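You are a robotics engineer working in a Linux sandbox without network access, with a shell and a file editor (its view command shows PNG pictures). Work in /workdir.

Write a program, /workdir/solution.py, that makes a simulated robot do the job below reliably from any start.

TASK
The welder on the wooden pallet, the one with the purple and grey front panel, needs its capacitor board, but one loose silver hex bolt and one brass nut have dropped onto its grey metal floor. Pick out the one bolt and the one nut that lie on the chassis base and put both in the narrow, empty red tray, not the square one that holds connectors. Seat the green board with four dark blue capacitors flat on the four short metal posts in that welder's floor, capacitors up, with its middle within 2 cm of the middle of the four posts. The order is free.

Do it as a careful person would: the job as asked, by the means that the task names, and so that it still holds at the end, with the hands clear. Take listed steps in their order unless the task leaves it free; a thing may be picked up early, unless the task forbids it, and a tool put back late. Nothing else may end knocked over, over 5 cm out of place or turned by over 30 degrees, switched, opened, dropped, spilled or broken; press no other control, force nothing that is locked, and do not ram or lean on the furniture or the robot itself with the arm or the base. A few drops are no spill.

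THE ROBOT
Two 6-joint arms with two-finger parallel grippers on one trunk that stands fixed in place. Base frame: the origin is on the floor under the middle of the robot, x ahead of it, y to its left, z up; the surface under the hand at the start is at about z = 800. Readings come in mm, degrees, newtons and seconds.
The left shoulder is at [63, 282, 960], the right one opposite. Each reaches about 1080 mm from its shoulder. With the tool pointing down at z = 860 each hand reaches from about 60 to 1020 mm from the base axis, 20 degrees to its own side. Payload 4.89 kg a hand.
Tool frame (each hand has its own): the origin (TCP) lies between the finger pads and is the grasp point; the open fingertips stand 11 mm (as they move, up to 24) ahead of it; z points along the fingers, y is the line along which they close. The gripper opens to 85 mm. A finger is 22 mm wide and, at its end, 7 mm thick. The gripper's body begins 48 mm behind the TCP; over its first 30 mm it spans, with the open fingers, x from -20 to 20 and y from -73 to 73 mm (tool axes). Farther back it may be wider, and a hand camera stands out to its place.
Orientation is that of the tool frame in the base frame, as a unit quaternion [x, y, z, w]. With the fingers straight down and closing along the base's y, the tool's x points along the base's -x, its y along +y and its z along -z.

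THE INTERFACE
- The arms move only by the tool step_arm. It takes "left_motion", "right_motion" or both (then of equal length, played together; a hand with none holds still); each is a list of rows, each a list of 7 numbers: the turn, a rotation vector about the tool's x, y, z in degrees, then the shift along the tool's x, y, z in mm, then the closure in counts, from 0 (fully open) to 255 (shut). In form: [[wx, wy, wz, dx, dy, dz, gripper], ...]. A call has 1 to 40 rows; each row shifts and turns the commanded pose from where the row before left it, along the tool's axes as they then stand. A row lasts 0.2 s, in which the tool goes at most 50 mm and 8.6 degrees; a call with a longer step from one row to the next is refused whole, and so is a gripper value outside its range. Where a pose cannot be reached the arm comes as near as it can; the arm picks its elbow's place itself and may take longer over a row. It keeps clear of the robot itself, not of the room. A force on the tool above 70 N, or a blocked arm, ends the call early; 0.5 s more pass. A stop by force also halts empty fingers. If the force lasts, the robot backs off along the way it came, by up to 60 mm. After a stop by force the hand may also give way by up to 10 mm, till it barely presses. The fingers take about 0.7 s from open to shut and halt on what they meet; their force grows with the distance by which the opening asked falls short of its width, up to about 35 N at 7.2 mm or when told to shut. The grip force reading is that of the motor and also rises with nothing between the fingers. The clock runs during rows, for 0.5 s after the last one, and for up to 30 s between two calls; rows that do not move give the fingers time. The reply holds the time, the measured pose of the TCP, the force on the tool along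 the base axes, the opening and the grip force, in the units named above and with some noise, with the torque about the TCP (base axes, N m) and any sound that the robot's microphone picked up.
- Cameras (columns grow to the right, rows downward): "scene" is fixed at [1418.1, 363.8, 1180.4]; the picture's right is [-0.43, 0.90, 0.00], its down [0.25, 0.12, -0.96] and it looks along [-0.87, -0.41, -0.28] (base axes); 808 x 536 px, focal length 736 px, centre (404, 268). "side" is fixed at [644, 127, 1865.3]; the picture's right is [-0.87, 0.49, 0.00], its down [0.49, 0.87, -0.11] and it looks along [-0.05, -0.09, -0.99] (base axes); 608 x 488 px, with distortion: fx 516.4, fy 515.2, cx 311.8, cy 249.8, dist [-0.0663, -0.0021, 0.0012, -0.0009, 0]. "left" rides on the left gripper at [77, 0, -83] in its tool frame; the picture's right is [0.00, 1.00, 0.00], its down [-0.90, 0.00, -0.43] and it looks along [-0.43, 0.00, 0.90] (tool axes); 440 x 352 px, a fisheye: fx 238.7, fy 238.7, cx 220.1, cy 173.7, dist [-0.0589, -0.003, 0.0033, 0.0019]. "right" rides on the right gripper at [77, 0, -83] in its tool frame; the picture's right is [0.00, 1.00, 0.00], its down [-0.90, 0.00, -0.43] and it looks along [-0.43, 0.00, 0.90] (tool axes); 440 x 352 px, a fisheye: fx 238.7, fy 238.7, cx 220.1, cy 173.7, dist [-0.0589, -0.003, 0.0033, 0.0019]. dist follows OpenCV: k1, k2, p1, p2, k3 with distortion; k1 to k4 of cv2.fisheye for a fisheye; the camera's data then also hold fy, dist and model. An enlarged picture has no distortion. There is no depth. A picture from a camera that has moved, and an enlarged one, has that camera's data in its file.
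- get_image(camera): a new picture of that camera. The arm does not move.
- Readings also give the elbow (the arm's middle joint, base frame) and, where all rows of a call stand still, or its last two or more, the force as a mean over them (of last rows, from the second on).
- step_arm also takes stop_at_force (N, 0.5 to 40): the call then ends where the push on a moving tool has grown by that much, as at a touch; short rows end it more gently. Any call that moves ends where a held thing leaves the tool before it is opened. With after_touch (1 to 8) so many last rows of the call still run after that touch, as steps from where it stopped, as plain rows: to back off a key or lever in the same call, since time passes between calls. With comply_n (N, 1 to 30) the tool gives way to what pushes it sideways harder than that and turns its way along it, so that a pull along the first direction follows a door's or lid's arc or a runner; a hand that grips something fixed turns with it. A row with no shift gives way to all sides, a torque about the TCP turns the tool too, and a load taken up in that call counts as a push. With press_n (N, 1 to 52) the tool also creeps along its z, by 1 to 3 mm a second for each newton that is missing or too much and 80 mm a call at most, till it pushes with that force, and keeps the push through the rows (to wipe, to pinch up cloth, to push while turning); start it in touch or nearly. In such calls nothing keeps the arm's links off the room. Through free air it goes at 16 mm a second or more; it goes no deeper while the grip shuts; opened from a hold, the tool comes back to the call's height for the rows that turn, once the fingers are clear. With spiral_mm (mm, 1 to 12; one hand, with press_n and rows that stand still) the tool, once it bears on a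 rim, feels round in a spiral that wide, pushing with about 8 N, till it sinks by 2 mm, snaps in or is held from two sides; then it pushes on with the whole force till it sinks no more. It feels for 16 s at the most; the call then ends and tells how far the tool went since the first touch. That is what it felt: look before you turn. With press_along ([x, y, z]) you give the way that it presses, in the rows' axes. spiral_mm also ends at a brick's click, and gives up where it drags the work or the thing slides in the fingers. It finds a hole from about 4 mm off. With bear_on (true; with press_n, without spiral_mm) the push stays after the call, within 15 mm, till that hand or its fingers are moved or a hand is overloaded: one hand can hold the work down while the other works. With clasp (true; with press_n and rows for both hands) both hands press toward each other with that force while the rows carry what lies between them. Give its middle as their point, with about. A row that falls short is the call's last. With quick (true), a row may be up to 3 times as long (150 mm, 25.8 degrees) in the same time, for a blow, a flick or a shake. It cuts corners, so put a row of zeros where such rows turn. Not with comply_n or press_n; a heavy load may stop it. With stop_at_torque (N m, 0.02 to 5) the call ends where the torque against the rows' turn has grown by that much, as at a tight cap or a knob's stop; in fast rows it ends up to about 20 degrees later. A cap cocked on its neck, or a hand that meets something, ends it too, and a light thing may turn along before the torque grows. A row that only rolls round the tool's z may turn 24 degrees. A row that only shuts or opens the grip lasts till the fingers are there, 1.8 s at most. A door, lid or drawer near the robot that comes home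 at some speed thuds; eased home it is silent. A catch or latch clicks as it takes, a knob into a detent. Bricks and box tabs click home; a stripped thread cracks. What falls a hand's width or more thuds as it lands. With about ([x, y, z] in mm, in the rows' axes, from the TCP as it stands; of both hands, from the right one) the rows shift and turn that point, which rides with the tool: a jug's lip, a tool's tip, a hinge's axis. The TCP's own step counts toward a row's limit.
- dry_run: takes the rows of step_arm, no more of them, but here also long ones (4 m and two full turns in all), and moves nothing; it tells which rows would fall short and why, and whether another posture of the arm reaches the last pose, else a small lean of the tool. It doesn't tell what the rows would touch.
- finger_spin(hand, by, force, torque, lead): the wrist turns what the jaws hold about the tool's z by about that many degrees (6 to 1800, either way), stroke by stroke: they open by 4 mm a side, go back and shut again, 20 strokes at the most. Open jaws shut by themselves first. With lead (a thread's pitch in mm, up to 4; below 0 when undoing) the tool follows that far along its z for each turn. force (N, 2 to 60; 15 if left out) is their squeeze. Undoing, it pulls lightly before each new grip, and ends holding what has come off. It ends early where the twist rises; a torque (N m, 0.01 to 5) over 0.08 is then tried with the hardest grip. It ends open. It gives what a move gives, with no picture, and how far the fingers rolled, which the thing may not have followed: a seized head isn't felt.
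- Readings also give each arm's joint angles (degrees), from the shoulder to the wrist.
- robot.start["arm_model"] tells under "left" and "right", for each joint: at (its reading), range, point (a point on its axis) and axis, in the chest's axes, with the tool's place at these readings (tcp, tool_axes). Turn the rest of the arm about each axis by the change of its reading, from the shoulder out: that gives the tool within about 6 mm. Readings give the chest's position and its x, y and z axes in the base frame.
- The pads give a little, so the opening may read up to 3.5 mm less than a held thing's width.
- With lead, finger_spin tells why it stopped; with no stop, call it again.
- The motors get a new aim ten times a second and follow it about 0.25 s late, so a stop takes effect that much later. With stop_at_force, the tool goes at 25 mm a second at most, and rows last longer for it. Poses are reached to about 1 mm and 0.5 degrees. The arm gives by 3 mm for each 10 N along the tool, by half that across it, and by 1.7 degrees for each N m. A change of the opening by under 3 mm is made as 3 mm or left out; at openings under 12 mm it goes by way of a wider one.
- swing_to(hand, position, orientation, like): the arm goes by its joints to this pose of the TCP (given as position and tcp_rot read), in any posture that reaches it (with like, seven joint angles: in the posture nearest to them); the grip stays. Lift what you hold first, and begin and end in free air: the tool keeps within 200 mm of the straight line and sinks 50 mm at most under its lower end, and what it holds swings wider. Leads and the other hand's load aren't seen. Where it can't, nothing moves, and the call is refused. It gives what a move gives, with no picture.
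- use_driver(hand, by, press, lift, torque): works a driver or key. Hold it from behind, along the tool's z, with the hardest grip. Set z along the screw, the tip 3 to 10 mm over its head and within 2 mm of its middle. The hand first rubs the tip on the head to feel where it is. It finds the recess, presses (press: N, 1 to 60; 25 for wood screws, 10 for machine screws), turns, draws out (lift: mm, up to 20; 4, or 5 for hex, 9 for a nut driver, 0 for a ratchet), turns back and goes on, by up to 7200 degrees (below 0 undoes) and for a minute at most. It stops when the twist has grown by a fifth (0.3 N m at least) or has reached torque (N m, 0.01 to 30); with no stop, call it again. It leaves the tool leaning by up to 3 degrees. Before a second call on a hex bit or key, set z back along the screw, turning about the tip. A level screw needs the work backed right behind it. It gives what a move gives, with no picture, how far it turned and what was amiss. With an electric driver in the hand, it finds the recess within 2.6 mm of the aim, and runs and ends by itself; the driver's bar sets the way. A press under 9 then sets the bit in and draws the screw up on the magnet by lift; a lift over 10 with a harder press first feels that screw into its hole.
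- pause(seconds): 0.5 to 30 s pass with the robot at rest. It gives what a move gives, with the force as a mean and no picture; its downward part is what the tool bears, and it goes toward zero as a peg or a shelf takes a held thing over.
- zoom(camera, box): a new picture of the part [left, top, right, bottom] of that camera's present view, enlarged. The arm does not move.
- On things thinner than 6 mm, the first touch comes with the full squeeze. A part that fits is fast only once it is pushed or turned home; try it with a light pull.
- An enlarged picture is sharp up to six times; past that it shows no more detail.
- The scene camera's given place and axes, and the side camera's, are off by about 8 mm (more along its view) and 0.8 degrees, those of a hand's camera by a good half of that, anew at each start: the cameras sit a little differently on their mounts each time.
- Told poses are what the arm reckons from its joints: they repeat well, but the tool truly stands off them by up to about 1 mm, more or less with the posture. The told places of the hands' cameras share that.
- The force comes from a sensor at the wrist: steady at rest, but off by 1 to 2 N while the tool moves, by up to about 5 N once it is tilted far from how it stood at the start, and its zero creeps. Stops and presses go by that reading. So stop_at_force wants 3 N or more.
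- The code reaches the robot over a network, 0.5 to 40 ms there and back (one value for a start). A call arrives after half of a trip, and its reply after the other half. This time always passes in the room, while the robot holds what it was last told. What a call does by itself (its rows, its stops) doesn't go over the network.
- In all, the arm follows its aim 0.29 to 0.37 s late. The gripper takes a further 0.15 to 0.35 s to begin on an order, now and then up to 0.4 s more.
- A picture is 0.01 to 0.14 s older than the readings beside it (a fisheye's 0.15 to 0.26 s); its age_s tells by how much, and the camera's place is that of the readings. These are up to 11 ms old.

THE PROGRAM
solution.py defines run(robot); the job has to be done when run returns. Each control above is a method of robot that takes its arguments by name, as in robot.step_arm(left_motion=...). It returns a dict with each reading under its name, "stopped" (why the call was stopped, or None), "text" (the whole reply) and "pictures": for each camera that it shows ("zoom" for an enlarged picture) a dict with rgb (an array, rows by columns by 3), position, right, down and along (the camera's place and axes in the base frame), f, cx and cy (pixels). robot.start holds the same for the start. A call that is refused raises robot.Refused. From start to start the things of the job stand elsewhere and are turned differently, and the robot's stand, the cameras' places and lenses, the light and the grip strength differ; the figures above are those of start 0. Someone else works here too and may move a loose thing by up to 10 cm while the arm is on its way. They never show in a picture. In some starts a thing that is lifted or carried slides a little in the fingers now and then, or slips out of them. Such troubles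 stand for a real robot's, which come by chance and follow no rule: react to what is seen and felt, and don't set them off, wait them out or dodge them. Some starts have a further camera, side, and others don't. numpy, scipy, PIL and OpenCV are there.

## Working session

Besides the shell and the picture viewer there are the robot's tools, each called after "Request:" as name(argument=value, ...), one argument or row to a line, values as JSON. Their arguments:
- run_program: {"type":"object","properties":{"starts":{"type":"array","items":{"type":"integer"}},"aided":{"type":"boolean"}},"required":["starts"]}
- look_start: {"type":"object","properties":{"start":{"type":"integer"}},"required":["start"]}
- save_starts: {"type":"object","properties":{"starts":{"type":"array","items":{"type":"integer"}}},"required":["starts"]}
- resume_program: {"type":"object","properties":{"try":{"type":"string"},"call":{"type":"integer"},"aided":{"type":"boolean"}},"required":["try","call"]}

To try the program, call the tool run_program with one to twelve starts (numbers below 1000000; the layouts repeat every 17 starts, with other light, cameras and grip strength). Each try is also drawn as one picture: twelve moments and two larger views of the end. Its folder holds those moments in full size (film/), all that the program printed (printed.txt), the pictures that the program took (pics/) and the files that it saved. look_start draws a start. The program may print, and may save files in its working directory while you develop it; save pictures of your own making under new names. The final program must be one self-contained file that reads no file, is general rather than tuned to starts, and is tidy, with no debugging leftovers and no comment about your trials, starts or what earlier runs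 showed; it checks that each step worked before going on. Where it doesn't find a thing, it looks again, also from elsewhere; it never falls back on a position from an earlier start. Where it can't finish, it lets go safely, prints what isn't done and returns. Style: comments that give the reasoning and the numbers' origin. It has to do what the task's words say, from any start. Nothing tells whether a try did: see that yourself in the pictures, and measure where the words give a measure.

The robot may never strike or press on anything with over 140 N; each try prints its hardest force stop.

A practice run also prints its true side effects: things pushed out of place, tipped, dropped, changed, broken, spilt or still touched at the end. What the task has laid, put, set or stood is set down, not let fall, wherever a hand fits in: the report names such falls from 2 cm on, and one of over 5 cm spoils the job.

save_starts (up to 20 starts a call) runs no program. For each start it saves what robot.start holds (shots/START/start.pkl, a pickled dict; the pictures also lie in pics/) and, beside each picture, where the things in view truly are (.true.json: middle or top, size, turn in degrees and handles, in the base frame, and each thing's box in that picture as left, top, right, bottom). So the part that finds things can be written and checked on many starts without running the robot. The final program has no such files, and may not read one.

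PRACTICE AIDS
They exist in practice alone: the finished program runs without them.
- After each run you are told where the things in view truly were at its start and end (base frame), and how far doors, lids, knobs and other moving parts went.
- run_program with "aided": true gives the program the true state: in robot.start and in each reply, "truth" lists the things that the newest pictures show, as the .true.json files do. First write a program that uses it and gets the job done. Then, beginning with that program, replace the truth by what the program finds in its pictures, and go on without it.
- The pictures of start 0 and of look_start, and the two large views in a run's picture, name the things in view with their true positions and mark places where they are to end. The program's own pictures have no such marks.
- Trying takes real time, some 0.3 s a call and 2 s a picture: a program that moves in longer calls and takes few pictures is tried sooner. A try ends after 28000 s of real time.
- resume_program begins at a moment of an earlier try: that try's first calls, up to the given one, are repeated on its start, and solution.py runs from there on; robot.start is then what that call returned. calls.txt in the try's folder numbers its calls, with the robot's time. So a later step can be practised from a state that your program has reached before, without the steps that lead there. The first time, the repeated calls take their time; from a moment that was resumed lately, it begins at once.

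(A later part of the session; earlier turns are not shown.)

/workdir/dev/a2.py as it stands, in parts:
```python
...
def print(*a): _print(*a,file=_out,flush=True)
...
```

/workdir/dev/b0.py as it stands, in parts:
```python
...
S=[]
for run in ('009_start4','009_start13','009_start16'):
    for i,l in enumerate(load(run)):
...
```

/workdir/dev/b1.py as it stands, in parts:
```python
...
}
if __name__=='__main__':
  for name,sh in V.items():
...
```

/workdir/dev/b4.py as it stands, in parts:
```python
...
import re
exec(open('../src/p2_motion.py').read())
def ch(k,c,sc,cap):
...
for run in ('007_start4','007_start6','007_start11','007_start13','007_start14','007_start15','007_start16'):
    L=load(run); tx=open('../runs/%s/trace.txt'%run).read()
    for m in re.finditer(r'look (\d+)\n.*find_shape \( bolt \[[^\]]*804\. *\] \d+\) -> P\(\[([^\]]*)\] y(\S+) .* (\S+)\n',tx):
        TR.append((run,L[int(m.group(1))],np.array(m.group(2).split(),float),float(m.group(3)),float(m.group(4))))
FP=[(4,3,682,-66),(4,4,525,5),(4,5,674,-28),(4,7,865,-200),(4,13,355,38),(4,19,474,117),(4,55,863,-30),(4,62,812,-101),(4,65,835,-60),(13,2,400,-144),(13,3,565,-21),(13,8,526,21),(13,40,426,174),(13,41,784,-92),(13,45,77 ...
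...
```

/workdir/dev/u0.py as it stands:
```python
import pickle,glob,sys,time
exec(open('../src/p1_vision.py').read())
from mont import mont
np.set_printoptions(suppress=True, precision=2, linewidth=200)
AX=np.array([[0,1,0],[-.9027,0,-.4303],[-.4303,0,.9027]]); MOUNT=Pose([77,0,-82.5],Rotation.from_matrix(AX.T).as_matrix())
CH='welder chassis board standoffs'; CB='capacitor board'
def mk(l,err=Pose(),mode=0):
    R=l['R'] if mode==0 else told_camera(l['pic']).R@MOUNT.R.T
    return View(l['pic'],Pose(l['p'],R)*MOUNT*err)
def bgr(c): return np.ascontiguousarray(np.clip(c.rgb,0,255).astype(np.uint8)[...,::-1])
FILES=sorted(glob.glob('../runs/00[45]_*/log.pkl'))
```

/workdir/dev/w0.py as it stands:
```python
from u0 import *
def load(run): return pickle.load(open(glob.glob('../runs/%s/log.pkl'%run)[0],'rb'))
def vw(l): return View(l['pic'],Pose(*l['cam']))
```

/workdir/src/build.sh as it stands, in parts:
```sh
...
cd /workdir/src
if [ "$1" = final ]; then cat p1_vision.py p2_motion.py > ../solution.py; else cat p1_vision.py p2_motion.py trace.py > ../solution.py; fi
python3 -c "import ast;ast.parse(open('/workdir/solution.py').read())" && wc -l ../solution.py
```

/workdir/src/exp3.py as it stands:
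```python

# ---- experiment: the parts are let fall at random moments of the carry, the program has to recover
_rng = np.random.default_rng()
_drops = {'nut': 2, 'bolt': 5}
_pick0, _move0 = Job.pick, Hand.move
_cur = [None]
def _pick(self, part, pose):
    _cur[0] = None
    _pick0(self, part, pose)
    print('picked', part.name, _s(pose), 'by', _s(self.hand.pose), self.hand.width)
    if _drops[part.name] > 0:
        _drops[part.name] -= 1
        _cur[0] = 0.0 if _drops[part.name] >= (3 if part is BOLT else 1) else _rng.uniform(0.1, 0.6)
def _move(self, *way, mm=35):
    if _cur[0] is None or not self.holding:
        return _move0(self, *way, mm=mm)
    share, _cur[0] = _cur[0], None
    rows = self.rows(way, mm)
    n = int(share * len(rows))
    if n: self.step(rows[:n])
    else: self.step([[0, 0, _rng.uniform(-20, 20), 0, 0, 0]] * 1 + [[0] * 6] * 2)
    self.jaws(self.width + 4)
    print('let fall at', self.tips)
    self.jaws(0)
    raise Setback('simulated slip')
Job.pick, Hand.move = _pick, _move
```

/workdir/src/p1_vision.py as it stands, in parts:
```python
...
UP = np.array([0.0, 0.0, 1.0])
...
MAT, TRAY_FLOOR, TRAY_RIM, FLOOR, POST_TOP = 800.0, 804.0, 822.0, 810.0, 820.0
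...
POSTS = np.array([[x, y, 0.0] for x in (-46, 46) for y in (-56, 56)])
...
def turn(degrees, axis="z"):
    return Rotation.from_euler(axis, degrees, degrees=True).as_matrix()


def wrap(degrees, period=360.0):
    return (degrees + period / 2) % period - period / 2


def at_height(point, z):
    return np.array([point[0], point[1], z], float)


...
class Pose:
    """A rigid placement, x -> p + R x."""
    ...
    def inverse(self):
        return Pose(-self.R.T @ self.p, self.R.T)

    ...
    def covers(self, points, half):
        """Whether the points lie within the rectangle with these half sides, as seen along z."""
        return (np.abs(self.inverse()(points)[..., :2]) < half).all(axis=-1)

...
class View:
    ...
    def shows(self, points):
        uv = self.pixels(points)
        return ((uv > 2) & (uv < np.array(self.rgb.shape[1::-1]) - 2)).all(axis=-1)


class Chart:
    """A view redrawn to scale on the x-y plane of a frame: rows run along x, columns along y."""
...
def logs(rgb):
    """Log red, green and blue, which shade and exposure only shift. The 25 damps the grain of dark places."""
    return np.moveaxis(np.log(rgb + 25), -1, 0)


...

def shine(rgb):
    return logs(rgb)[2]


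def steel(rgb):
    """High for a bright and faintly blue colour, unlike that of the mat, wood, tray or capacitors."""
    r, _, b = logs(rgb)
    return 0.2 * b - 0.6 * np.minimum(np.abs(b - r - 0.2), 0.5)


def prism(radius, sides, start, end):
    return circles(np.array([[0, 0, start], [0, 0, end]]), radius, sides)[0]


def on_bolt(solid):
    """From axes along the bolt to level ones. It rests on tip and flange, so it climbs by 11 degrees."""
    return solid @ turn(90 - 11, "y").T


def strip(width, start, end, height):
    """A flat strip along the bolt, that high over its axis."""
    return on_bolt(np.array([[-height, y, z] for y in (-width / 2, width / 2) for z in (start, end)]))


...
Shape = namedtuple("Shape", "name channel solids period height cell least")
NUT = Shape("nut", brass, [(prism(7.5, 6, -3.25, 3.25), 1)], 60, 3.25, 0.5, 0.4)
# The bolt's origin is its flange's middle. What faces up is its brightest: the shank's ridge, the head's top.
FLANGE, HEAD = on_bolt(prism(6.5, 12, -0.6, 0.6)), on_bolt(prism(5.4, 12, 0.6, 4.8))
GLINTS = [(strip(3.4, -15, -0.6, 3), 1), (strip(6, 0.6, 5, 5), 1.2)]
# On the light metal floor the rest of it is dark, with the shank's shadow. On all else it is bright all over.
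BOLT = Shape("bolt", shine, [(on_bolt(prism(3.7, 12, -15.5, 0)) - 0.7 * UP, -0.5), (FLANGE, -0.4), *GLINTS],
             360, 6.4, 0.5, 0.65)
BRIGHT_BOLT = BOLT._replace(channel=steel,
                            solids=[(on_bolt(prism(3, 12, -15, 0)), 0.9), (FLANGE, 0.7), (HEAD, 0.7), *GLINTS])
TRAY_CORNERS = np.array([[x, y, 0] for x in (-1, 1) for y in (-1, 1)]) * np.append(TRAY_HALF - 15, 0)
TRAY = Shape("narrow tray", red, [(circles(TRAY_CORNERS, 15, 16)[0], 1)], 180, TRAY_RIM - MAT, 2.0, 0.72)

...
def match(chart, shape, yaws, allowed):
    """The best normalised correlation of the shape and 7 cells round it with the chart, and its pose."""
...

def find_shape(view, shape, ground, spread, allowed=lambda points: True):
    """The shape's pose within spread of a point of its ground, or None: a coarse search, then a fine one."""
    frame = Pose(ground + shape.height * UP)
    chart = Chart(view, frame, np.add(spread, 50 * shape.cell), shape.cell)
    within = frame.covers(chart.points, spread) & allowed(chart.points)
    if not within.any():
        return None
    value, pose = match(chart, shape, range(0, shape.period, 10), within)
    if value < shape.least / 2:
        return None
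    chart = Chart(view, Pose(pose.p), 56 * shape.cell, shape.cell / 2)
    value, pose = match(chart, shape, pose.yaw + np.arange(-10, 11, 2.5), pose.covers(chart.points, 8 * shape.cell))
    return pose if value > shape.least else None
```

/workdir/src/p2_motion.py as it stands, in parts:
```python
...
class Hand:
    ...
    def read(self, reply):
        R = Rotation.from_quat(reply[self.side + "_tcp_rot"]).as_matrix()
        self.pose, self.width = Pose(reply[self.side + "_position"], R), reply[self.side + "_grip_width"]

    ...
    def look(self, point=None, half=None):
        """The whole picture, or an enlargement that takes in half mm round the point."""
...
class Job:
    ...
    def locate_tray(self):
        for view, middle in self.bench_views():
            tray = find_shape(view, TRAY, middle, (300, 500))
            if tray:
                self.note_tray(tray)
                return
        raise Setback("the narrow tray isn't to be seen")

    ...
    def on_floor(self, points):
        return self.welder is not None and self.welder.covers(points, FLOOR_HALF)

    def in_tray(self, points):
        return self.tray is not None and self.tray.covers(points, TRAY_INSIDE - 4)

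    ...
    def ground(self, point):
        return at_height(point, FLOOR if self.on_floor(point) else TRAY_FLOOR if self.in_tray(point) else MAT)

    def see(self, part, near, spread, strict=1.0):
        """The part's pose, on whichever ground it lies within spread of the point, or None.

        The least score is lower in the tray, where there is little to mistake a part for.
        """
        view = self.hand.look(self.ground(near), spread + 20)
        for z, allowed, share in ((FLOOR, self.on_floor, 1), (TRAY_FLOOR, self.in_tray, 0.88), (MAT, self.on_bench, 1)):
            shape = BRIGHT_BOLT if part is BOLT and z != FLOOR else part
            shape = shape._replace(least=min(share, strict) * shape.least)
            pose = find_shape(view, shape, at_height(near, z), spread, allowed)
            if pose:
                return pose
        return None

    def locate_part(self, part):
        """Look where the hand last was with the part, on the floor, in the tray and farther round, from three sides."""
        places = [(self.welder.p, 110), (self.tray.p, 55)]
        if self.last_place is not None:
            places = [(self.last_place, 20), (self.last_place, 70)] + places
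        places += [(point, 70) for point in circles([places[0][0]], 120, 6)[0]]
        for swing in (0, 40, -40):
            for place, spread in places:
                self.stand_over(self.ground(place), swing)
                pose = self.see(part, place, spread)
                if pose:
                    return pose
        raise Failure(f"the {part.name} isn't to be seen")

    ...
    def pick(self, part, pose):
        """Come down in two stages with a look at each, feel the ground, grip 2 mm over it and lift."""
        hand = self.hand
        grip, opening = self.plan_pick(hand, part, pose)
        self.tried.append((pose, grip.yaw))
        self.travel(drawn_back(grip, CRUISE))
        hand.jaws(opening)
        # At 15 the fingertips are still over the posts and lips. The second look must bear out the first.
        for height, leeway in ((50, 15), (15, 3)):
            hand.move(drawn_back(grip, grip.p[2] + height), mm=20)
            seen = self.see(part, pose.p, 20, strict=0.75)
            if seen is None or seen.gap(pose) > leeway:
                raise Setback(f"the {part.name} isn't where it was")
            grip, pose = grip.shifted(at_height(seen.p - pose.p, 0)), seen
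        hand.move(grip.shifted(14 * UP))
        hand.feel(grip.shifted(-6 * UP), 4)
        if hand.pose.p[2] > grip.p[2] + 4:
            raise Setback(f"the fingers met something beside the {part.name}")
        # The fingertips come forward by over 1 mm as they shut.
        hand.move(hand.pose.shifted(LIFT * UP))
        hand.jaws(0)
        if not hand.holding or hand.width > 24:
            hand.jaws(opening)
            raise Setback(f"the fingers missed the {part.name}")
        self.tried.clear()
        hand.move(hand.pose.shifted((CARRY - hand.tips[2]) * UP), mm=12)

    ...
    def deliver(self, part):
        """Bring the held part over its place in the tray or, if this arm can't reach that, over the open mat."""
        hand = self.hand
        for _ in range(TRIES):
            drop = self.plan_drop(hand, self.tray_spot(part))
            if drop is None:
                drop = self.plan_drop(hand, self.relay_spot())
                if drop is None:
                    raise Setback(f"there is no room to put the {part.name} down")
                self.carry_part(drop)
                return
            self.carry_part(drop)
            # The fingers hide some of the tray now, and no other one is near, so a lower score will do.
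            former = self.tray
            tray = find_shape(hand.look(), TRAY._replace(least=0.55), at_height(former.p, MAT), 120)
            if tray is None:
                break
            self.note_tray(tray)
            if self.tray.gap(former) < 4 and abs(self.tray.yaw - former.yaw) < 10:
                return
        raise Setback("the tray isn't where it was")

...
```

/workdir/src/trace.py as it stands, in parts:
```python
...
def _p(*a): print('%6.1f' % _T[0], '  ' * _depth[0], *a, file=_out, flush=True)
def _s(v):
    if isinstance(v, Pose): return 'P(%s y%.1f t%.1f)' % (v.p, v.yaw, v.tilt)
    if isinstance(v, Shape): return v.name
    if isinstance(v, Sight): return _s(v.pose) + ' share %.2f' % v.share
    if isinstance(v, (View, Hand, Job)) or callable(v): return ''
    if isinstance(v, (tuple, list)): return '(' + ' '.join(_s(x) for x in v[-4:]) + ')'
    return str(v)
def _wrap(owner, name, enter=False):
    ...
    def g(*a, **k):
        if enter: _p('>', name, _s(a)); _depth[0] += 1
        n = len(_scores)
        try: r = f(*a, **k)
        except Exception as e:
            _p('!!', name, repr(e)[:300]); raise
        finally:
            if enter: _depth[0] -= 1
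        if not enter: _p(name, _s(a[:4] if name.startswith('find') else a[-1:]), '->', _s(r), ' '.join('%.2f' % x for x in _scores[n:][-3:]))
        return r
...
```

Request:
run_program(
  starts=[2,5,9],
  aided=true,
)

```text
start 2: the program ran to its end; ended at 286 s after 161 calls; force stops 0; side effects: none; picture: runs/010_start2/film.png
truly, at the start (base frame, mm): hex bolt middle [897.0, -97.0, 814.0], turned -90.0 degrees; red bolt tray middle [639.0, 416.0, 811.0], turned -155.0 degrees; brass nut middle [906.0, -152.0, 813.0], turned -90.0 degrees; capacitor board middle [505.0, 88.0, 825.0], turned -90.0 degrees; welder chassis board standoffs top [911.0, -116.0, 820.0], turned -86.0 degrees; spare black air screwdriver middle [734.0, 326.0, 821.0], turned 0.0 degrees; current knob middle [887.0, -296.0, 960.0], turned to 0.0 degrees (shut -135.0, open 135.0); spade terminal middle [708.0, 112.0, 803.0], turned 134.0 degrees; driver bit middle [794.0, -214.0, 818.0], slid to 0.0 (shut 0.0, open 3.0); current twisted wires middle [920.0, -278.0, 1015.0]; screw dish middle [787.0, -136.0, 810.0], turned -90.0 degrees; left pallet stop middle [809.0, 217.0, 800.0], turned to -0.0 degrees (shut 0.0, open 175.0); current wire connector middle [919.0, -314.0, 1022.0], turned -105.0 degrees; lamp wire connector middle [944.0, -198.0, 1009.0], turned -113.0 degrees; lamp twisted wires middle [943.0, -232.0, 1002.0]; arc force twisted wires middle [953.0, -259.0, 1018.0]
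truly, at the end (base frame, mm): hex bolt middle [940.0, -101.0, 815.0], turned -76.0 degrees; red bolt tray middle [639.0, 416.0, 811.0], turned -155.0 degrees; brass nut middle [641.0, 394.0, 807.0], turned -44.0 degrees; capacitor board middle [468.0, 170.0, 825.0], turned -90.0 degrees; welder chassis board standoffs top [911.0, -116.0, 820.0], turned -86.0 degrees; hand brush middle [360.0, 770.0, 839.0], turned -86.0 degrees; connector housing middle [678.0, -436.0, 808.0], turned -56.0 degrees
truly, parts that move: current knob turns from -135 (shut) to 135 (open) degrees: 0 at the start, 0 to 0 on the way, 0 at the end; driver bit slides from 0 (shut) to 3 (open) mm: 0 at the start, 0 to 0 on the way, 0 at the end; left pallet stop turns from 0 (shut) to 175 (open) degrees: -0 at the start, -0 to -0 on the way, -0 at the end; fan rotor turns from 0 (shut) to 360 (open) degrees: -0 at the start, -0 to -0 on the way, -0 at the end; breaker toggle turns from -25 (shut) to 25 (open) degrees: -25 at the start, -25 to -25 on the way, -25 at the end; conveyor roller 11 turns from 0 (shut) to 360 (open) degrees: 0 at the start, 0 to 0 on the way, 0 at the end
setback: the board isn't where it was
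picked nut P([ 906.1 -152.1  813.2] y-2.5 t0.0) by P([ 909.  -152.2  868.6] y0.6 t170.4) 12.8
let fall at [ 902.6 -154.8  842.6]
setback: simulated slip
picked nut P([ 904.4 -152.6  813.2] y15.0 t0.0) by P([ 909.2 -151.3  868.1] y15.6 t170.1) 13.2
let fall at [707.7 -84.6 843.1]
setback: simulated slip
picked nut P([693.6 -98.1 803.2] y47.5 t0.0) by P([697.3 -95.2 867.7] y44.9 t170.0) 13.2
picked bolt P([901.6 -97.3 816.4] y-0.0 t0.0) by P([904.2 -97.2 867.8] y-1.0 t170.0) 12.8
let fall at [897.9 -93.8 841.8]
setback: simulated slip
stopped: the bolt isn't to be seen
not seen in its place: bolt, board

start 5: the program ran to its end; ended at 260 s after 148 calls; force stops 0; side effects: none; picture: runs/010_start5/film.png
truly, at the start (base frame, mm): hex bolt middle [947.0, -97.0, 814.0], turned -90.0 degrees; red bolt tray middle [613.0, 244.0, 811.0], turned 145.0 degrees; brass nut middle [956.0, -152.0, 813.0], turned -90.0 degrees; capacitor board middle [503.0, -40.0, 825.0], turned -90.0 degrees; welder chassis board standoffs top [961.0, -116.0, 820.0], turned -86.0 degrees; connector housing middle [728.0, -436.0, 808.0], turned -56.0 degrees; connector housing middle [762.0, -436.0, 808.0], turned 44.0 degrees; red connector tray middle [745.0, -452.0, 811.0], turned -88.0 degrees; connector housing middle [728.0, -470.0, 808.0], turned -25.0 degrees; connector housing middle [762.0, -470.0, 808.0], turned -60.0 degrees; current wire connector middle [969.0, -314.0, 1022.0], turned -105.0 degrees; current twisted wires middle [970.0, -278.0, 1015.0]; driver bit middle [844.0, -214.0, 818.0], slid to 0.0 (shut 0.0, open 3.0); air screwdriver middle [890.0, -331.0, 819.0], turned 23.0 degrees; right pallet stop middle [858.0, -417.0, 800.0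], turned to -0.0 degrees (shut 0.0, open 175.0); driver direction switch middle [922.0, -377.0, 843.0], turned to 0.0 degrees (shut 0.0, open 90.0)
truly, at the end (base frame, mm): 
truly, parts that move: driver bit slides from 0 (shut) to 3 (open) mm: 0 at the start, 0 to 0 on the way, 0 at the end; right pallet stop turns from 0 (shut) to 175 (open) degrees: -0 at the start, -0 to -0 on the way, -0 at the end; driver direction switch turns from 0 (shut) to 90 (open) degrees: 0 at the start, 0 to 0 on the way, 0 at the end; left pallet stop turns from 0 (shut) to 175 (open) degrees: -0 at the start, -0 to -0 on the way, -0 at the end; fan rotor turns from 0 (shut) to 360 (open) degrees: -0 at the start, -0 to -0 on the way, -0 at the end; arc force knob turns from -135 (shut) to 135 (open) degrees: 0 at the start, 0 to 0 on the way, 0 at the end; breaker toggle turns from -25 (shut) to 25 (open) degrees: -25 at the start, -25 to -25 on the way, -25 at the end
picked nut P([ 955.6 -151.8  813.2] y-0.0 t0.0) by P([ 957.7 -151.9  868.6] y-0.4 t167.9) 12.8
let fall at [ 952.1 -152.7  842. ]
setback: simulated slip
picked nut P([ 953.8 -148.2  813.2] y2.5 t0.0) by P([ 958.  -147.6  868.3] y4.7 t170.1) 12.8
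let fall at [774.4 -81.9 842.8]
setback: simulated slip
picked nut P([765.6 -75.4 803.2] y2.5 t0.0) by P([768.7 -74.8 867.8] y3.7 t170.2) 13.1
picked bolt P([951.3 -97.  816.4] y-0.0 t0.0) by P([954.5 -96.4 868.7] y2.9 t165.6) 12.8
let fall at [950.1 -94.6 842.4]
setback: simulated slip
stopped: the bolt isn't to be seen
not seen in its place: bolt, board

start 9: the program ran to its end; ended at 285 s after 169 calls; force stops 0; side effects: none; picture: runs/010_start9/film.png
truly, at the start (base frame, mm): hex bolt middle [847.0, -47.0, 814.0], turned -90.0 degrees; red bolt tray middle [445.0, 331.0, 811.0], turned -55.0 degrees; brass nut middle [856.0, -102.0, 813.0], turned -90.0 degrees; capacitor board middle [394.0, -16.0, 825.0], turned -90.0 degrees; welder chassis board standoffs top [861.0, -66.0, 820.0], turned -86.0 degrees; connector housing middle [628.0, -386.0, 808.0], turned -56.0 degrees; connector housing middle [662.0, -386.0, 808.0], turned 44.0 degrees; sleeved lead connector middle [662.0, 89.0, 803.0], turned 162.0 degrees; red connector tray middle [645.0, -402.0, 811.0], turned -88.0 degrees; driver bit middle [744.0, -164.0, 818.0], slid to 0.0 (shut 0.0, open 3.0); current knob middle [837.0, -246.0, 960.0], turned to 0.0 degrees (shut -135.0, open 135.0); connector housing middle [628.0, -420.0, 808.0], turned -25.0 degrees; connector housing middle [662.0, -420.0, 808.0], turned -60.0 degrees; current wire connector middle [869.0, -264.0, 1022.0], turned -105.0 degrees; current twisted wires middle [870.0, -228.0, 1015.0]; red lead middle [739.0, 96.0, 817.0]
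truly, at the end (base frame, mm): hex bolt middle [884.0, 23.0, 815.0], turned 61.0 degrees; red bolt tray middle [445.0, 331.0, 811.0], turned -55.0 degrees; brass nut middle [453.0, 334.0, 807.0], turned -35.0 degrees; capacitor board middle [394.0, -16.0, 825.0], turned -90.0 degrees; welder chassis board standoffs top [861.0, -66.0, 820.0], turned -86.0 degrees; hand brush middle [310.0, 820.0, 839.0], turned -86.0 degrees; current knob middle [837.0, -246.0, 960.0], turned to 0.0 degrees (shut -135.0, open 135.0); connector housing middle [628.0, -386.0, 808.0], turned -56.0 degrees; current wire connector middle [869.0, -264.0, 1022.0], turned -105.0 degrees; current twisted wires middle [870.0, -228.0, 1015.0]; connector housing middle [662.0, -386.0, 808.0], turned 44.0 degrees; red connector tray middle [645.0, -402.0, 811.0], turned -88.0 degrees; connector housing middle [628.0, -420.0, 808.0], turned -25.0 degrees; driver bit middle [741.0, -166.0, 818.0], slid to 0.0 (shut 0.0, open 3.0); connector housing middle [662.0, -420.0, 808.0], turned -60.0 degrees; lamp twisted wires middle [893.0, -182.0, 1002.0]
truly, parts that move: driver bit slides from 0 (shut) to 3 (open) mm: 0 at the start, 0 to 0 on the way, 0 at the end; current knob turns from -135 (shut) to 135 (open) degrees: 0 at the start, 0 to 0 on the way, 0 at the end; arc force knob turns from -135 (shut) to 135 (open) degrees: 0 at the start, 0 to 0 on the way, 0 at the end; fan rotor turns from 0 (shut) to 360 (open) degrees: -0 at the start, -0 to -0 on the way, -0 at the end; breaker toggle turns from -25 (shut) to 25 (open) degrees: -25 at the start, -25 to -25 on the way, -25 at the end; left pallet stop turns from 0 (shut) to 175 (open) degrees: -0 at the start, -0 to -0 on the way, -0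 at the end
picked nut P([ 854.9 -101.7  813.2] y-0.0 t0.0) by P([ 858.9 -102.2  868.2] y0.2 t170.1) 12.9
let fall at [ 852.9 -106.   842.1]
setback: simulated slip
picked nut P([ 854.3 -105.5  813.2] y20.0 t0.0) by P([ 858.4 -104.2  868. ] y19.3 t170.3) 13.3
let fall at [823.3 -41.  841.9]
setback: simulated slip
picked nut P([824.7 -40.8 813.2] y12.5 t0.0) by P([829.4 -40.2 867.9] y9.5 t169.9) 12.9
picked bolt P([850.4 -44.  816.4] y-7.5 t0.0) by P([855.4 -44.  868.1] y-6.2 t169.9) 12.9
let fall at [849.9 -40.  842.1]
setback: simulated slip
picked bolt P([892.1 -17.  816.4] y-62.5 t0.0) by P([889.3 -12.8 868.4] y14.2 t154.0) 22.6
let fall at [889.7 -10.9 842. ]
setback: simulated slip
stopped: the bolt isn't to be seen
not seen in its place: bolt, board
```

```bash
cd /workdir/dev && cat > c0.py <<'EOF'
from w0 import *
def bolt_truth(l):
    for t in l.get('truth') or []:
        if t['name']=='hex bolt': return t
def samples(runs):
    S=[];seen=set()
    for run in runs:
        for i,l in enumerate(load(run)):
            t=bolt_truth(l)
            if t and l['pic'].get('model')!='fisheye':
                v=vw(l); c=np.array(t['centre'])
                key=(run,tuple(c),tuple(np.round(v.camera.p/15)),round(v.lens['f']/200))
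                if v.shows(c) and np.linalg.norm(c-v.camera.p)<330 and 811<c[2]<825 and key not in seen and t['yaw']!=-90:
                    seen.add(key); S.append((run,i,l,t))
    return S
if __name__=='__main__':
    ims=[]
    for run,i,l,t in samples(sys.argv[1:]):
        v=vw(l); c=np.array(t['centre']); yaw=t['yaw']+90
        e=v.camera.p-c; az=wrap(np.degrees(np.arctan2(e[1],e[0]))-yaw); ob=np.degrees(np.arccos(e[2]/np.linalg.norm(e)))
        im=bgr(Chart(v,Pose(at_height(c,c[2]+1)),20,0.25)).copy(); cv2.putText(im,'%s:%d t%d z%d'%(run[9:],i,t['tilt'],c[2]),(2,12),0,0.4,(0,0,255))
        ims.append(im)
    print(len(ims))
    n=8; ims=ims[:40]; ims+= [0*ims[0]]*(-len(ims)%n)
    cv2.imwrite('m1.png',np.vstack([np.hstack(ims[k:k+n]) for k in range(0,len(ims),n)]))
EOF
timeout 300 python3 c0.py 010_start2 010_start5 010_start9; cd ..; for s in 2 5 9; do grep "find_shape ( bolt" runs/010_start$s/trace.txt | grep "810. *\] \(70\|110\)" | cut -c1-140 | head -8; done
```

```text
20
 171.2    find_shape ( bolt [ 910.8 -116.1  810. ] 110) -> P([901.6 -97.3 816.4] y-0.0 t0.0) 0.79 0.81
 200.3    find_shape ( bolt [897.9 -93.8 810. ] 70) -> None 0.50 0.40
 200.3    find_shape ( bolt [ 910.8 -116.1  810. ] 110) -> None 0.52 0.60
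 217.4    find_shape ( bolt [1017.9  -93.8  810. ] 70) -> None 0.46 0.54
 217.4    find_shape ( bolt [957.9  10.1 810. ] 70) -> None 0.56 0.59
 217.4    find_shape ( bolt [837.9  10.1 810. ] 70) -> None 0.38 0.46
 222.8    find_shape ( bolt [777.9 -93.8 810. ] 70) -> None 
 225.9    find_shape ( bolt [ 837.9 -197.7  810. ] 70) -> None 0.36 0.37
 155.7    find_shape ( bolt [ 960.6 -115.8  810. ] 110) -> P([951.3 -97.  816.4] y-0.0 t0.0) 0.81 0.82
 185.7    find_shape ( bolt [950.1 -94.6 810. ] 70) -> None 0.46 0.47
 185.7    find_shape ( bolt [ 960.6 -115.8  810. ] 110) -> None 0.51 0.51
 201.5    find_shape ( bolt [1070.1  -94.6  810. ] 70) -> None 0.41 0.51
 201.5    find_shape ( bolt [1010.1    9.4  810. ] 70) -> None 0.57 0.59
 201.5    find_shape ( bolt [890.1   9.4 810. ] 70) -> None 0.41 0.48
 201.5    find_shape ( bolt [830.1 -94.6 810. ] 70) -> None 
 201.5    find_shape ( bolt [ 890.1 -198.5  810. ] 70) -> None 0.38 0.42
 154.1    find_shape ( bolt [860.1 -65.7 810. ] 110) -> P([850.4 -44.  816.4] y-7.5 t0.0) 0.75 0.77
 183.4    find_shape ( bolt [849.9 -40.  810. ] 70) -> P([892.1 -17.  816.4] y-62.5 t0.0) 0.72 0.73
 212.2    find_shape ( bolt [889.7 -10.7 810. ] 70) -> None 0.53 0.59
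 212.2    find_shape ( bolt [860.1 -65.7 810. ] 110) -> None 0.50 0.60
 227.6    find_shape ( bolt [1009.7  -10.7  810. ] 70) -> None 
 227.6    find_shape ( bolt [949.7  93.2 810. ] 70) -> None 0.59 0.60
 227.6    find_shape ( bolt [829.7  93.2 810. ] 70) -> None 0.40 0.46
 227.6    find_shape ( bolt [769.7 -10.7 810. ] 70) -> None 0.38 0.42
```

View /workdir/dev/m1.png

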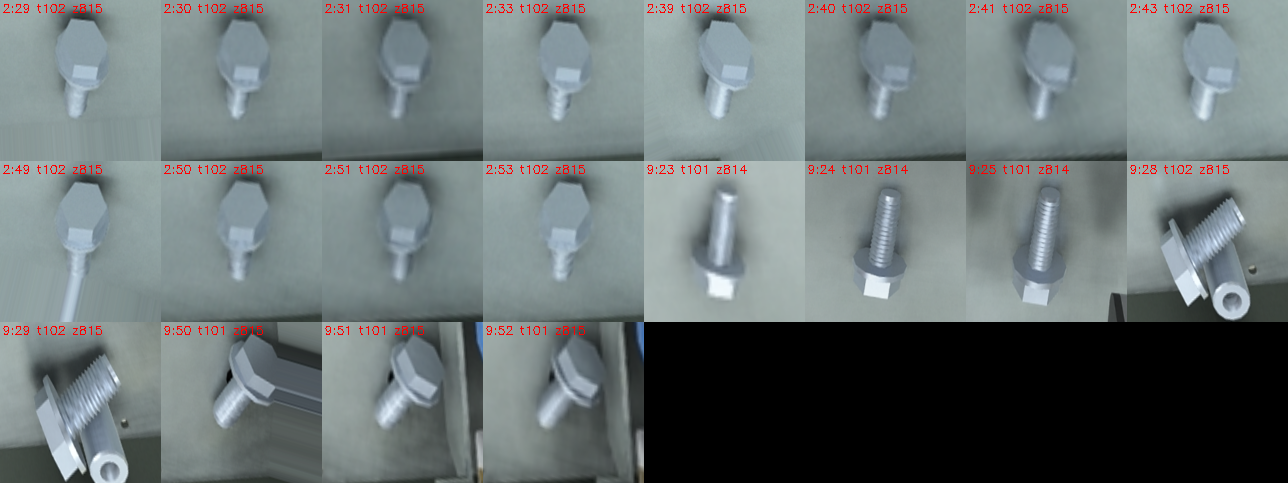

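```bash
cd /workdir/dev && cat > c1.py <<'EOF'
from c0 import *
import re
ims=[]
def add(v,c,tag):
    ch=Chart(v,Pose(at_height(c,816)),(40,40),0.5)
    r,g,b=logs(ch.rgb); d=cv2.GaussianBlur(b-g,(0,0),1.0); d2=cv2.GaussianBlur(b-(r+g)/2,(0,0),1.0)
    im=bgr(ch).copy(); cv2.putText(im,tag,(2,12),0,0.4,(0,0,255))
    f=lambda d: cv2.cvtColor(np.uint8(np.clip(100+(d-np.median(d))*1200,0,255)),cv2.COLOR_GRAY2BGR)
    ims.append(np.vstack([im,f(d)]))
S=samples(['010_start2','010_start9'])
for k in (0,2,8,10,11,12,15,19): run,i,l,t=S[k]; add(vw(l),t['centre'],'%s:%d'%(run[9:],i))
for run in ['007_start%d'%s for s in (2,4,6,11,13,14,15,16)]+['008_start6','008_start15','009_start4','009_start13','009_start16','010_start2','010_start5','010_start9']:
    L=load(run); tx=open('../runs/%s/trace.txt'%run).read()
    m=re.search(r'look (\d+)\n.*find_shape \( bolt \[[^\]]*810\. *\] 110\) -> P\(\[([^\]]*)\]',tx)
    add(vw(L[int(m.group(1))]),np.array(m.group(2).split(),float),run[9:])
n=8
cv2.imwrite('m1.png',np.vstack([np.hstack(ims[k:k+n]) for k in range(0,len(ims),n)]))
EOF
timeout 300 python3 c1.py
```

```text
(no output)
```

View /workdir/dev/m1.png

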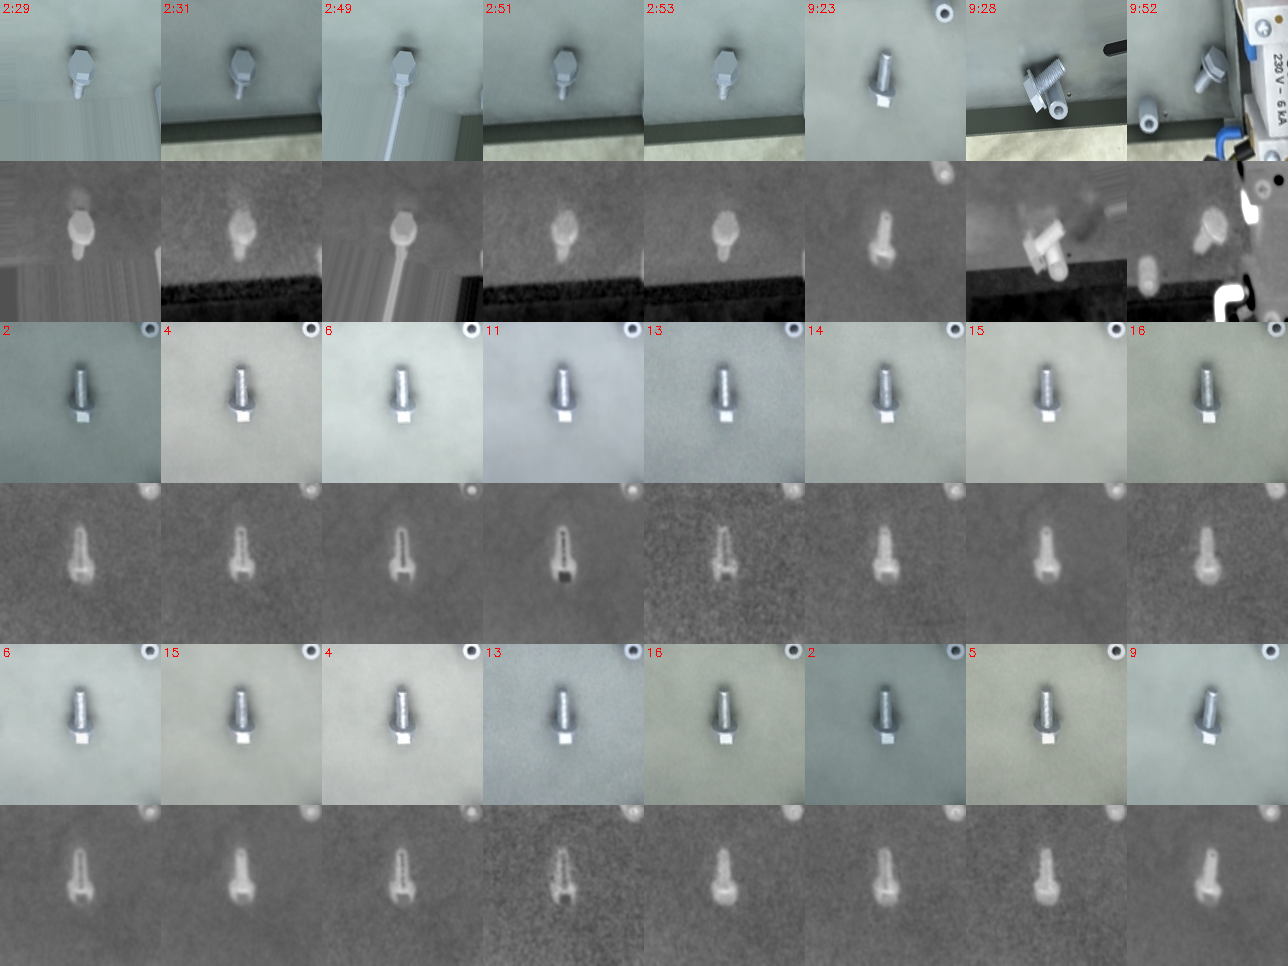

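```bash
cd /workdir/dev && cat > c2.py <<'EOF'
from c0 import *
import re
def score(view, shape, ground, spread, allowed=lambda p: True):
    got=[]; G=find_shape.__globals__; m0=G['match']
    def m(*a):
        r=m0(*a); got.append(r); return r
    G['match']=m
    try: find_shape(view, shape._replace(least=0), ground, spread, allowed)
    finally: G['match']=m0
    return got[-1] if got else (0,None)
INIT=[];CLOSE=[]
for run in ['007_start%d'%s for s in (2,4,6,11,13,14,15,16)]+['010_start5','010_start9']:
    L=load(run); tx=open('../runs/%s/trace.txt'%run).read()
    w=re.findall(r'find_posts.*-> P\(\[([^\]]*)\] y(\S+)',tx)[-1]; W=Pose(np.array(w[0].split(),float),turn(float(w[1])))
    ms=list(re.finditer(r'look (\d+)\n.*find_shape \( bolt \[[^\]]*810\. *\] (\d+)\) -> P\(\[([^\]]*)\]',tx))[:3]
    p=np.array(ms[0].group(3).split(),float)
    INIT.append((run,vw(L[int(ms[0].group(1))]),p,W))
    CLOSE+= [(run,vw(L[int(m.group(1))]),p,W) for m in ms[2:]]
S=samples(['010_start2','010_start9'])
def ch(k,m,lo=None):
    def f(rgb):
        r,g,b=logs(rgb); return k*(b-g)+m*b
    return f
FLAT=[(on_bolt(prism(3,12,-15,0)),1),(FLANGE,1),(HEAD,1)]
if __name__=='__main__':
  for k,m in eval(sys.argv[1]):
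    sh=BRIGHT_BOLT._replace(channel=ch(k,m),solids=FLAT); print(k,m)
    for nm,D in (('init',INIT),('close',CLOSE)):
        r=[score(v,sh,at_height(p,810),15) for run,v,p,W in D]
        print('  ',nm,np.array([a[0] for a in r]),'dx',np.array([a[1].p[0]-d[2][0] for a,d in zip(r,D)]).round(1),'yaw',max(abs(wrap(a[1].yaw)) for a in r))
    print('   fallen',np.array([score(vw(l),sh,at_height(t['centre'],810),15)[0] for run,i,l,t in S[::2]+S[-1:]]))
    f=[score(v,sh,at_height(W.p,810),110,lambda q: W.covers(q,np.array([53,102]))&(np.linalg.norm(q-p,axis=-1)>25)) for run,v,p,W in INIT[::2]]
    print('   false',[(round(float(a[0]),2),d[3].inverse()(a[1].p)[:2].round().tolist()) for a,d in zip(f,INIT[::2])])
EOF
(timeout 550 python3 c2.py "[(6,0),(6,0.6)]" > o1.txt & timeout 550 python3 c2.py "[(6,0.3),(10,0.8)]" > o2.txt; wait); cat o1.txt o2.txt
```

```text
6 0
   init [0.86 0.82 0.71 0.63 0.69 0.86 0.87 0.9  0.91 0.87] dx [ 0.2 -0.8 -0.2 -3.  -1.2  0.  -0.2  0.5  0.  -0.2] yaw 10.0
   close [0.8  0.85 0.84 0.76 0.77 0.87 0.87 0.89 0.89 0.85] dx [ 0.5 -0.5  1.5  0.5  0.8  1.2  0.8  1.8  0.   0.8] yaw 10.0
   fallen [0.91 0.87 0.89 0.87 0.83 0.87 0.87 0.85 0.69 0.91 0.91]
   false [(0.71, [43.0, 55.0]), (0.68, [44.0, 56.0]), (0.69, [45.0, 56.0]), (0.71, [44.0, 55.0]), (0.71, [42.0, 55.0])]
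6 0.6
   init [0.87 0.88 0.85 0.79 0.86 0.9  0.9  0.87 0.89 0.89] dx [1.5 0.8 1.2 0.5 1.  1.2 1.2 1.5 1.  1. ] yaw 10.0
   close [0.74 0.85 0.85 0.83 0.82 0.87 0.87 0.84 0.89 0.85] dx [2.2 0.8 2.  1.5 1.5 2.  1.5 2.2 0.8 1.5] yaw 10.0
   fallen [0.89 0.89 0.89 0.89 0.8  0.89 0.89 0.85 0.72 0.9  0.89]
   false [(0.66, [-44.0, 55.0]), (0.6, [44.0, 55.0]), (0.64, [44.0, 56.0]), (0.64, [44.0, 54.0]), (0.63, [45.0, -55.0])]
6 0.3
   init [0.9  0.88 0.8  0.71 0.81 0.9  0.9  0.91 0.92 0.9 ] dx [ 1.   0.2  0.8 -0.5  0.2  0.8  0.5  1.2  0.8  0.5] yaw 10.0
   close [0.79 0.87 0.86 0.82 0.81 0.88 0.89 0.88 0.91 0.87] dx [1.2 0.2 1.8 1.  1.2 1.8 1.2 2.  0.5 1.2] yaw 10.0
   fallen [0.91 0.89 0.9  0.9  0.82 0.9  0.9  0.87 0.72 0.92 0.92]
   false [(0.69, [-45.0, 56.0]), (0.64, [44.0, 56.0]), (0.67, [44.0, 56.0]), (0.68, [44.0, 54.0]), (0.66, [45.0, -55.0])]
10 0.8
   init [0.91 0.91 0.87 0.8  0.89 0.92 0.92 0.91 0.92 0.92] dx [1.2 0.8 1.  0.2 0.8 1.  1.  1.5 1.  1. ] yaw 10.0
   close [0.79 0.88 0.87 0.85 0.84 0.89 0.89 0.87 0.91 0.87] dx [1.8 0.5 2.  1.5 1.5 1.8 1.2 2.2 0.8 1.5] yaw 10.0
   fallen [0.92 0.91 0.92 0.92 0.82 0.92 0.92 0.87 0.73 0.92 0.91]
   false [(0.7, [-44.0, 55.0]), (0.7, [-45.0, -56.0]), (0.71, [-45.0, -56.0]), (0.66, [44.0, 54.0]), (0.64, [45.0, -55.0])]
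```

```bash
cd /workdir/src && python3 - <<'EOF'
s=open('p1_vision.py').read()
def rep(a,b):
    global s
    assert s.count(a)==1,(s.count(a),a)
    s=s.replace(a,b)
rep('''def shine(rgb):
    return logs(rgb)[2]

''','''def shine(rgb):
    return logs(rgb)[2]


def tint(rgb):
    """Steel is bluer than the greenish floor by about 0.06. Brightness stands in where a glint washes that out."""
    _, g, b = logs(rgb)
    return 8 * (b - g) + 0.7 * b

''')
a=s.index("# The bolt's origin is its flange's middle.")
b=s.index("TRAY_CORNERS =")
s=s[:a]+'''# The bolt's origin is its flange's middle. What faces up is its brightest: the shank's ridge, the head's top.
SHANK, FLANGE, HEAD = [on_bolt(prism(r, 12, *ends)) for r, *ends in ((3, -15, 0), (6.5, -0.6, 0.6), (5.4, 0.6, 4.8))]
SHADOW = on_bolt(prism(3.7, 12, -15.5, 0)) - 0.7 * UP
GLINTS = [(strip(3.4, -15, -0.6, 3), 1), (strip(6, 0.6, 5, 5), 1.2)]
# On the light metal floor it is told by its shading or, if its head faces the camera, by its tint.
BOLT = Shape("bolt", shine, [(SHADOW, -0.5), (FLANGE, -0.4), *GLINTS], 360, 6.4, 0.5, 0.65)
TINTED_BOLT = BOLT._replace(channel=tint, solids=[(SHANK, 1), (FLANGE, 1), (HEAD, 1)], least=0.7)
# On all other grounds it is bright all over.
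BRIGHT_BOLT = BOLT._replace(channel=steel, solids=[(SHANK, 0.9), (FLANGE, 0.7), (HEAD, 0.7), *GLINTS])
'''+s[b:]
a=s.index("def find_shape(")
s=s[:a]+'''def find_shape(view, shape, ground, spread, allowed=lambda points: True):
    """Search within spread of a point of the shape's ground, coarsely, then finely.

    Gives the best score as a multiple of the least that will do, and the pose.
    """
    frame = Pose(ground + shape.height * UP)
    chart = Chart(view, frame, np.add(spread, 50 * shape.cell), shape.cell)
    within = frame.covers(chart.points, spread) & allowed(chart.points)
    if not within.any():
        return 0, None
    _, pose = match(chart, shape, range(0, shape.period, 10), within)
    chart = Chart(view, Pose(pose.p), 56 * shape.cell, shape.cell / 2)
    within = pose.covers(chart.points, 8 * shape.cell) & allowed(chart.points)
    value, pose = match(chart, shape, pose.yaw + np.arange(-10, 11, 2.5), within)
    return value / shape.least, pose
'''
open('p1_vision.py','w').write(s)

s=open('p2_motion.py').read()
rep('''            tray = find_shape(view, TRAY, middle, (300, 500))
            if tray:
''','''            score, tray = find_shape(view, TRAY, middle, (300, 500))
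            if score > 1:
''')
rep('''            tray = find_shape(hand.look(), TRAY._replace(least=0.55), at_height(former.p, MAT), 120)
            if tray is None:
''','''            score, tray = find_shape(hand.look(), TRAY, at_height(former.p, MAT), 120)
            if score < 0.76:
''')
a=s.index("    def see(self")
b=s.index("    def locate_part(")
s=s[:a]+'''    def see(self, part, near, spread, least=1.0):
        """The part's pose, on whichever ground it lies within spread of the point, or None.

        A lower score will do in the tray, where there is little to mistake a part for.
        """
        view = self.hand.look(self.ground(near), spread + 20)
        for z, allowed, enough, bolts in ((FLOOR, self.between_posts, least, (BOLT, TINTED_BOLT)),
                                          (TRAY_FLOOR, self.in_tray, min(least, 0.88), (BRIGHT_BOLT,)),
                                          (MAT, self.on_bench, least, (BRIGHT_BOLT,))):
            shapes = bolts if part is BOLT else (NUT,)
            score, pose = max((find_shape(view, shape, at_height(near, z), spread, allowed) for shape in shapes),
                              key=lambda found: found[0])
            if score > enough:
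                return pose
        return None

'''+s[b:]
rep("20, strict=0.75)","20, least=0.75)")
rep('''    def in_tray(self, points):''','''    def between_posts(self, points):
        """The floor without the posts, which are of the same steel as the bolt."""
        gaps = np.linalg.norm((points[..., None, :] - self.welder(POSTS))[..., :2], axis=-1)
        return self.on_floor(points) & (gaps.min(axis=-1) > 8)

    def in_tray(self, points):''')
open('p2_motion.py','w').write(s)
s=open('trace.py').read()
s=s.replace("    if isinstance(v, (tuple, list))","    if isinstance(v, (float, np.floating)): return '%.2f' % v\n    if isinstance(v, (tuple, list))")
s=s.replace("        if not enter: _p(name,","        if not enter and not (name == 'find_shape' and r[1] is None): _p(name,")
s=s.replace("if isinstance(v, Shape): return v.name","if isinstance(v, Shape): return v.name + '/' + v.channel.__name__")
open('trace.py','w').write(s)
EOF
cd ../dev && cat > c3.py <<'EOF'
from c2 import *
exec(open('../src/p2_motion.py').read())
j=Job.__new__(Job)
for run,v,p,W in INIT:
    j.welder=W; o=[]
    for sh in (BOLT,TINTED_BOLT):
        s,q=find_shape(v,sh,at_height(W.p,810),110,j.between_posts)
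        f,r=find_shape(v,sh,at_height(W.p,810),110,lambda q: j.between_posts(q)&(np.linalg.norm(q-p,axis=-1)>25))
        o.append('%.2f %s yaw %.1f | false %.2f %s'%(s,(q.p-p)[:2],q.yaw,f,W.inverse()(r.p)[:2].round()))
    print(run,*o,sep='   ')
EOF
timeout 550 python3 c3.py
```

```text
007_start2   1.25 [0.   0.05] yaw -0.0 | false 0.90 [53. 98.]   1.28 [1.5  0.55] yaw -0.0 | false 0.72 [ 53. 102.]
007_start4   1.17 [-0.05  0.05] yaw -0.0 | false 0.86 [53. 98.]   1.29 [0.7  0.05] yaw -0.0 | false 0.64 [-38.  58.]
007_start6   1.15 [ 0.   -0.25] yaw -0.0 | false 0.91 [53. 98.]   1.24 [1.25 0.  ] yaw -0.0 | false 0.75 [ 53. 101.]
007_start11   1.21 [-0.05  0.  ] yaw -0.0 | false 0.91 [53. 97.]   1.14 [0.45 0.  ] yaw -0.0 | false 0.71 [39. 51.]
007_start13   1.26 [ 0.   -0.05] yaw -0.0 | false 0.94 [53. 98.]   1.26 [ 0.75 -0.05] yaw -0.0 | false 0.70 [38. 54.]
007_start14   1.20 [0.   0.05] yaw -0.0 | false 0.89 [53. 98.]   1.30 [1.25 0.3 ] yaw -0.0 | false 0.73 [39. 53.]
007_start15   1.17 [-0.25  0.2 ] yaw -0.0 | false 0.91 [53. 97.]   1.31 [1.   0.45] yaw -0.0 | false 0.75 [40. 51.]
007_start16   1.22 [ 0.   -0.05] yaw -0.0 | false 0.86 [53. 97.]   1.28 [ 1.5  -0.05] yaw -0.0 | false 0.66 [40. 51.]
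010_start5   1.26 [ 0.05 -0.05] yaw -0.0 | false 0.88 [53. 97.]   1.30 [1.05 0.2 ] yaw -0.0 | false 0.72 [ 53. 101.]
010_start9   1.19 [-0.05  0.05] yaw -7.5 | false 0.89 [53. 97.]   1.30 [0.95 0.3 ] yaw -10.0 | false 0.68 [39. 52.]
```

```bash
cd /workdir/src && sed -i 's/(HEAD, 1)\], least=0.7)/(HEAD, 1)])/' p1_vision.py && grep -n TINTED p1_vision.py && sed -i "s/_drops = {'nut': 2, 'bolt': 5}/_drops = {'nut': 0, 'bolt': 4}/; s/>= (3 if part is BOLT else 1)/>= (2 if part is BOLT else 1)/" exp3.py && cat p1_vision.py p2_motion.py trace.py exp3.py > ../solution.py
```

```text
344:TINTED_BOLT = BOLT._replace(channel=tint, solids=[(SHANK, 1), (FLANGE, 1), (HEAD, 1)])
```

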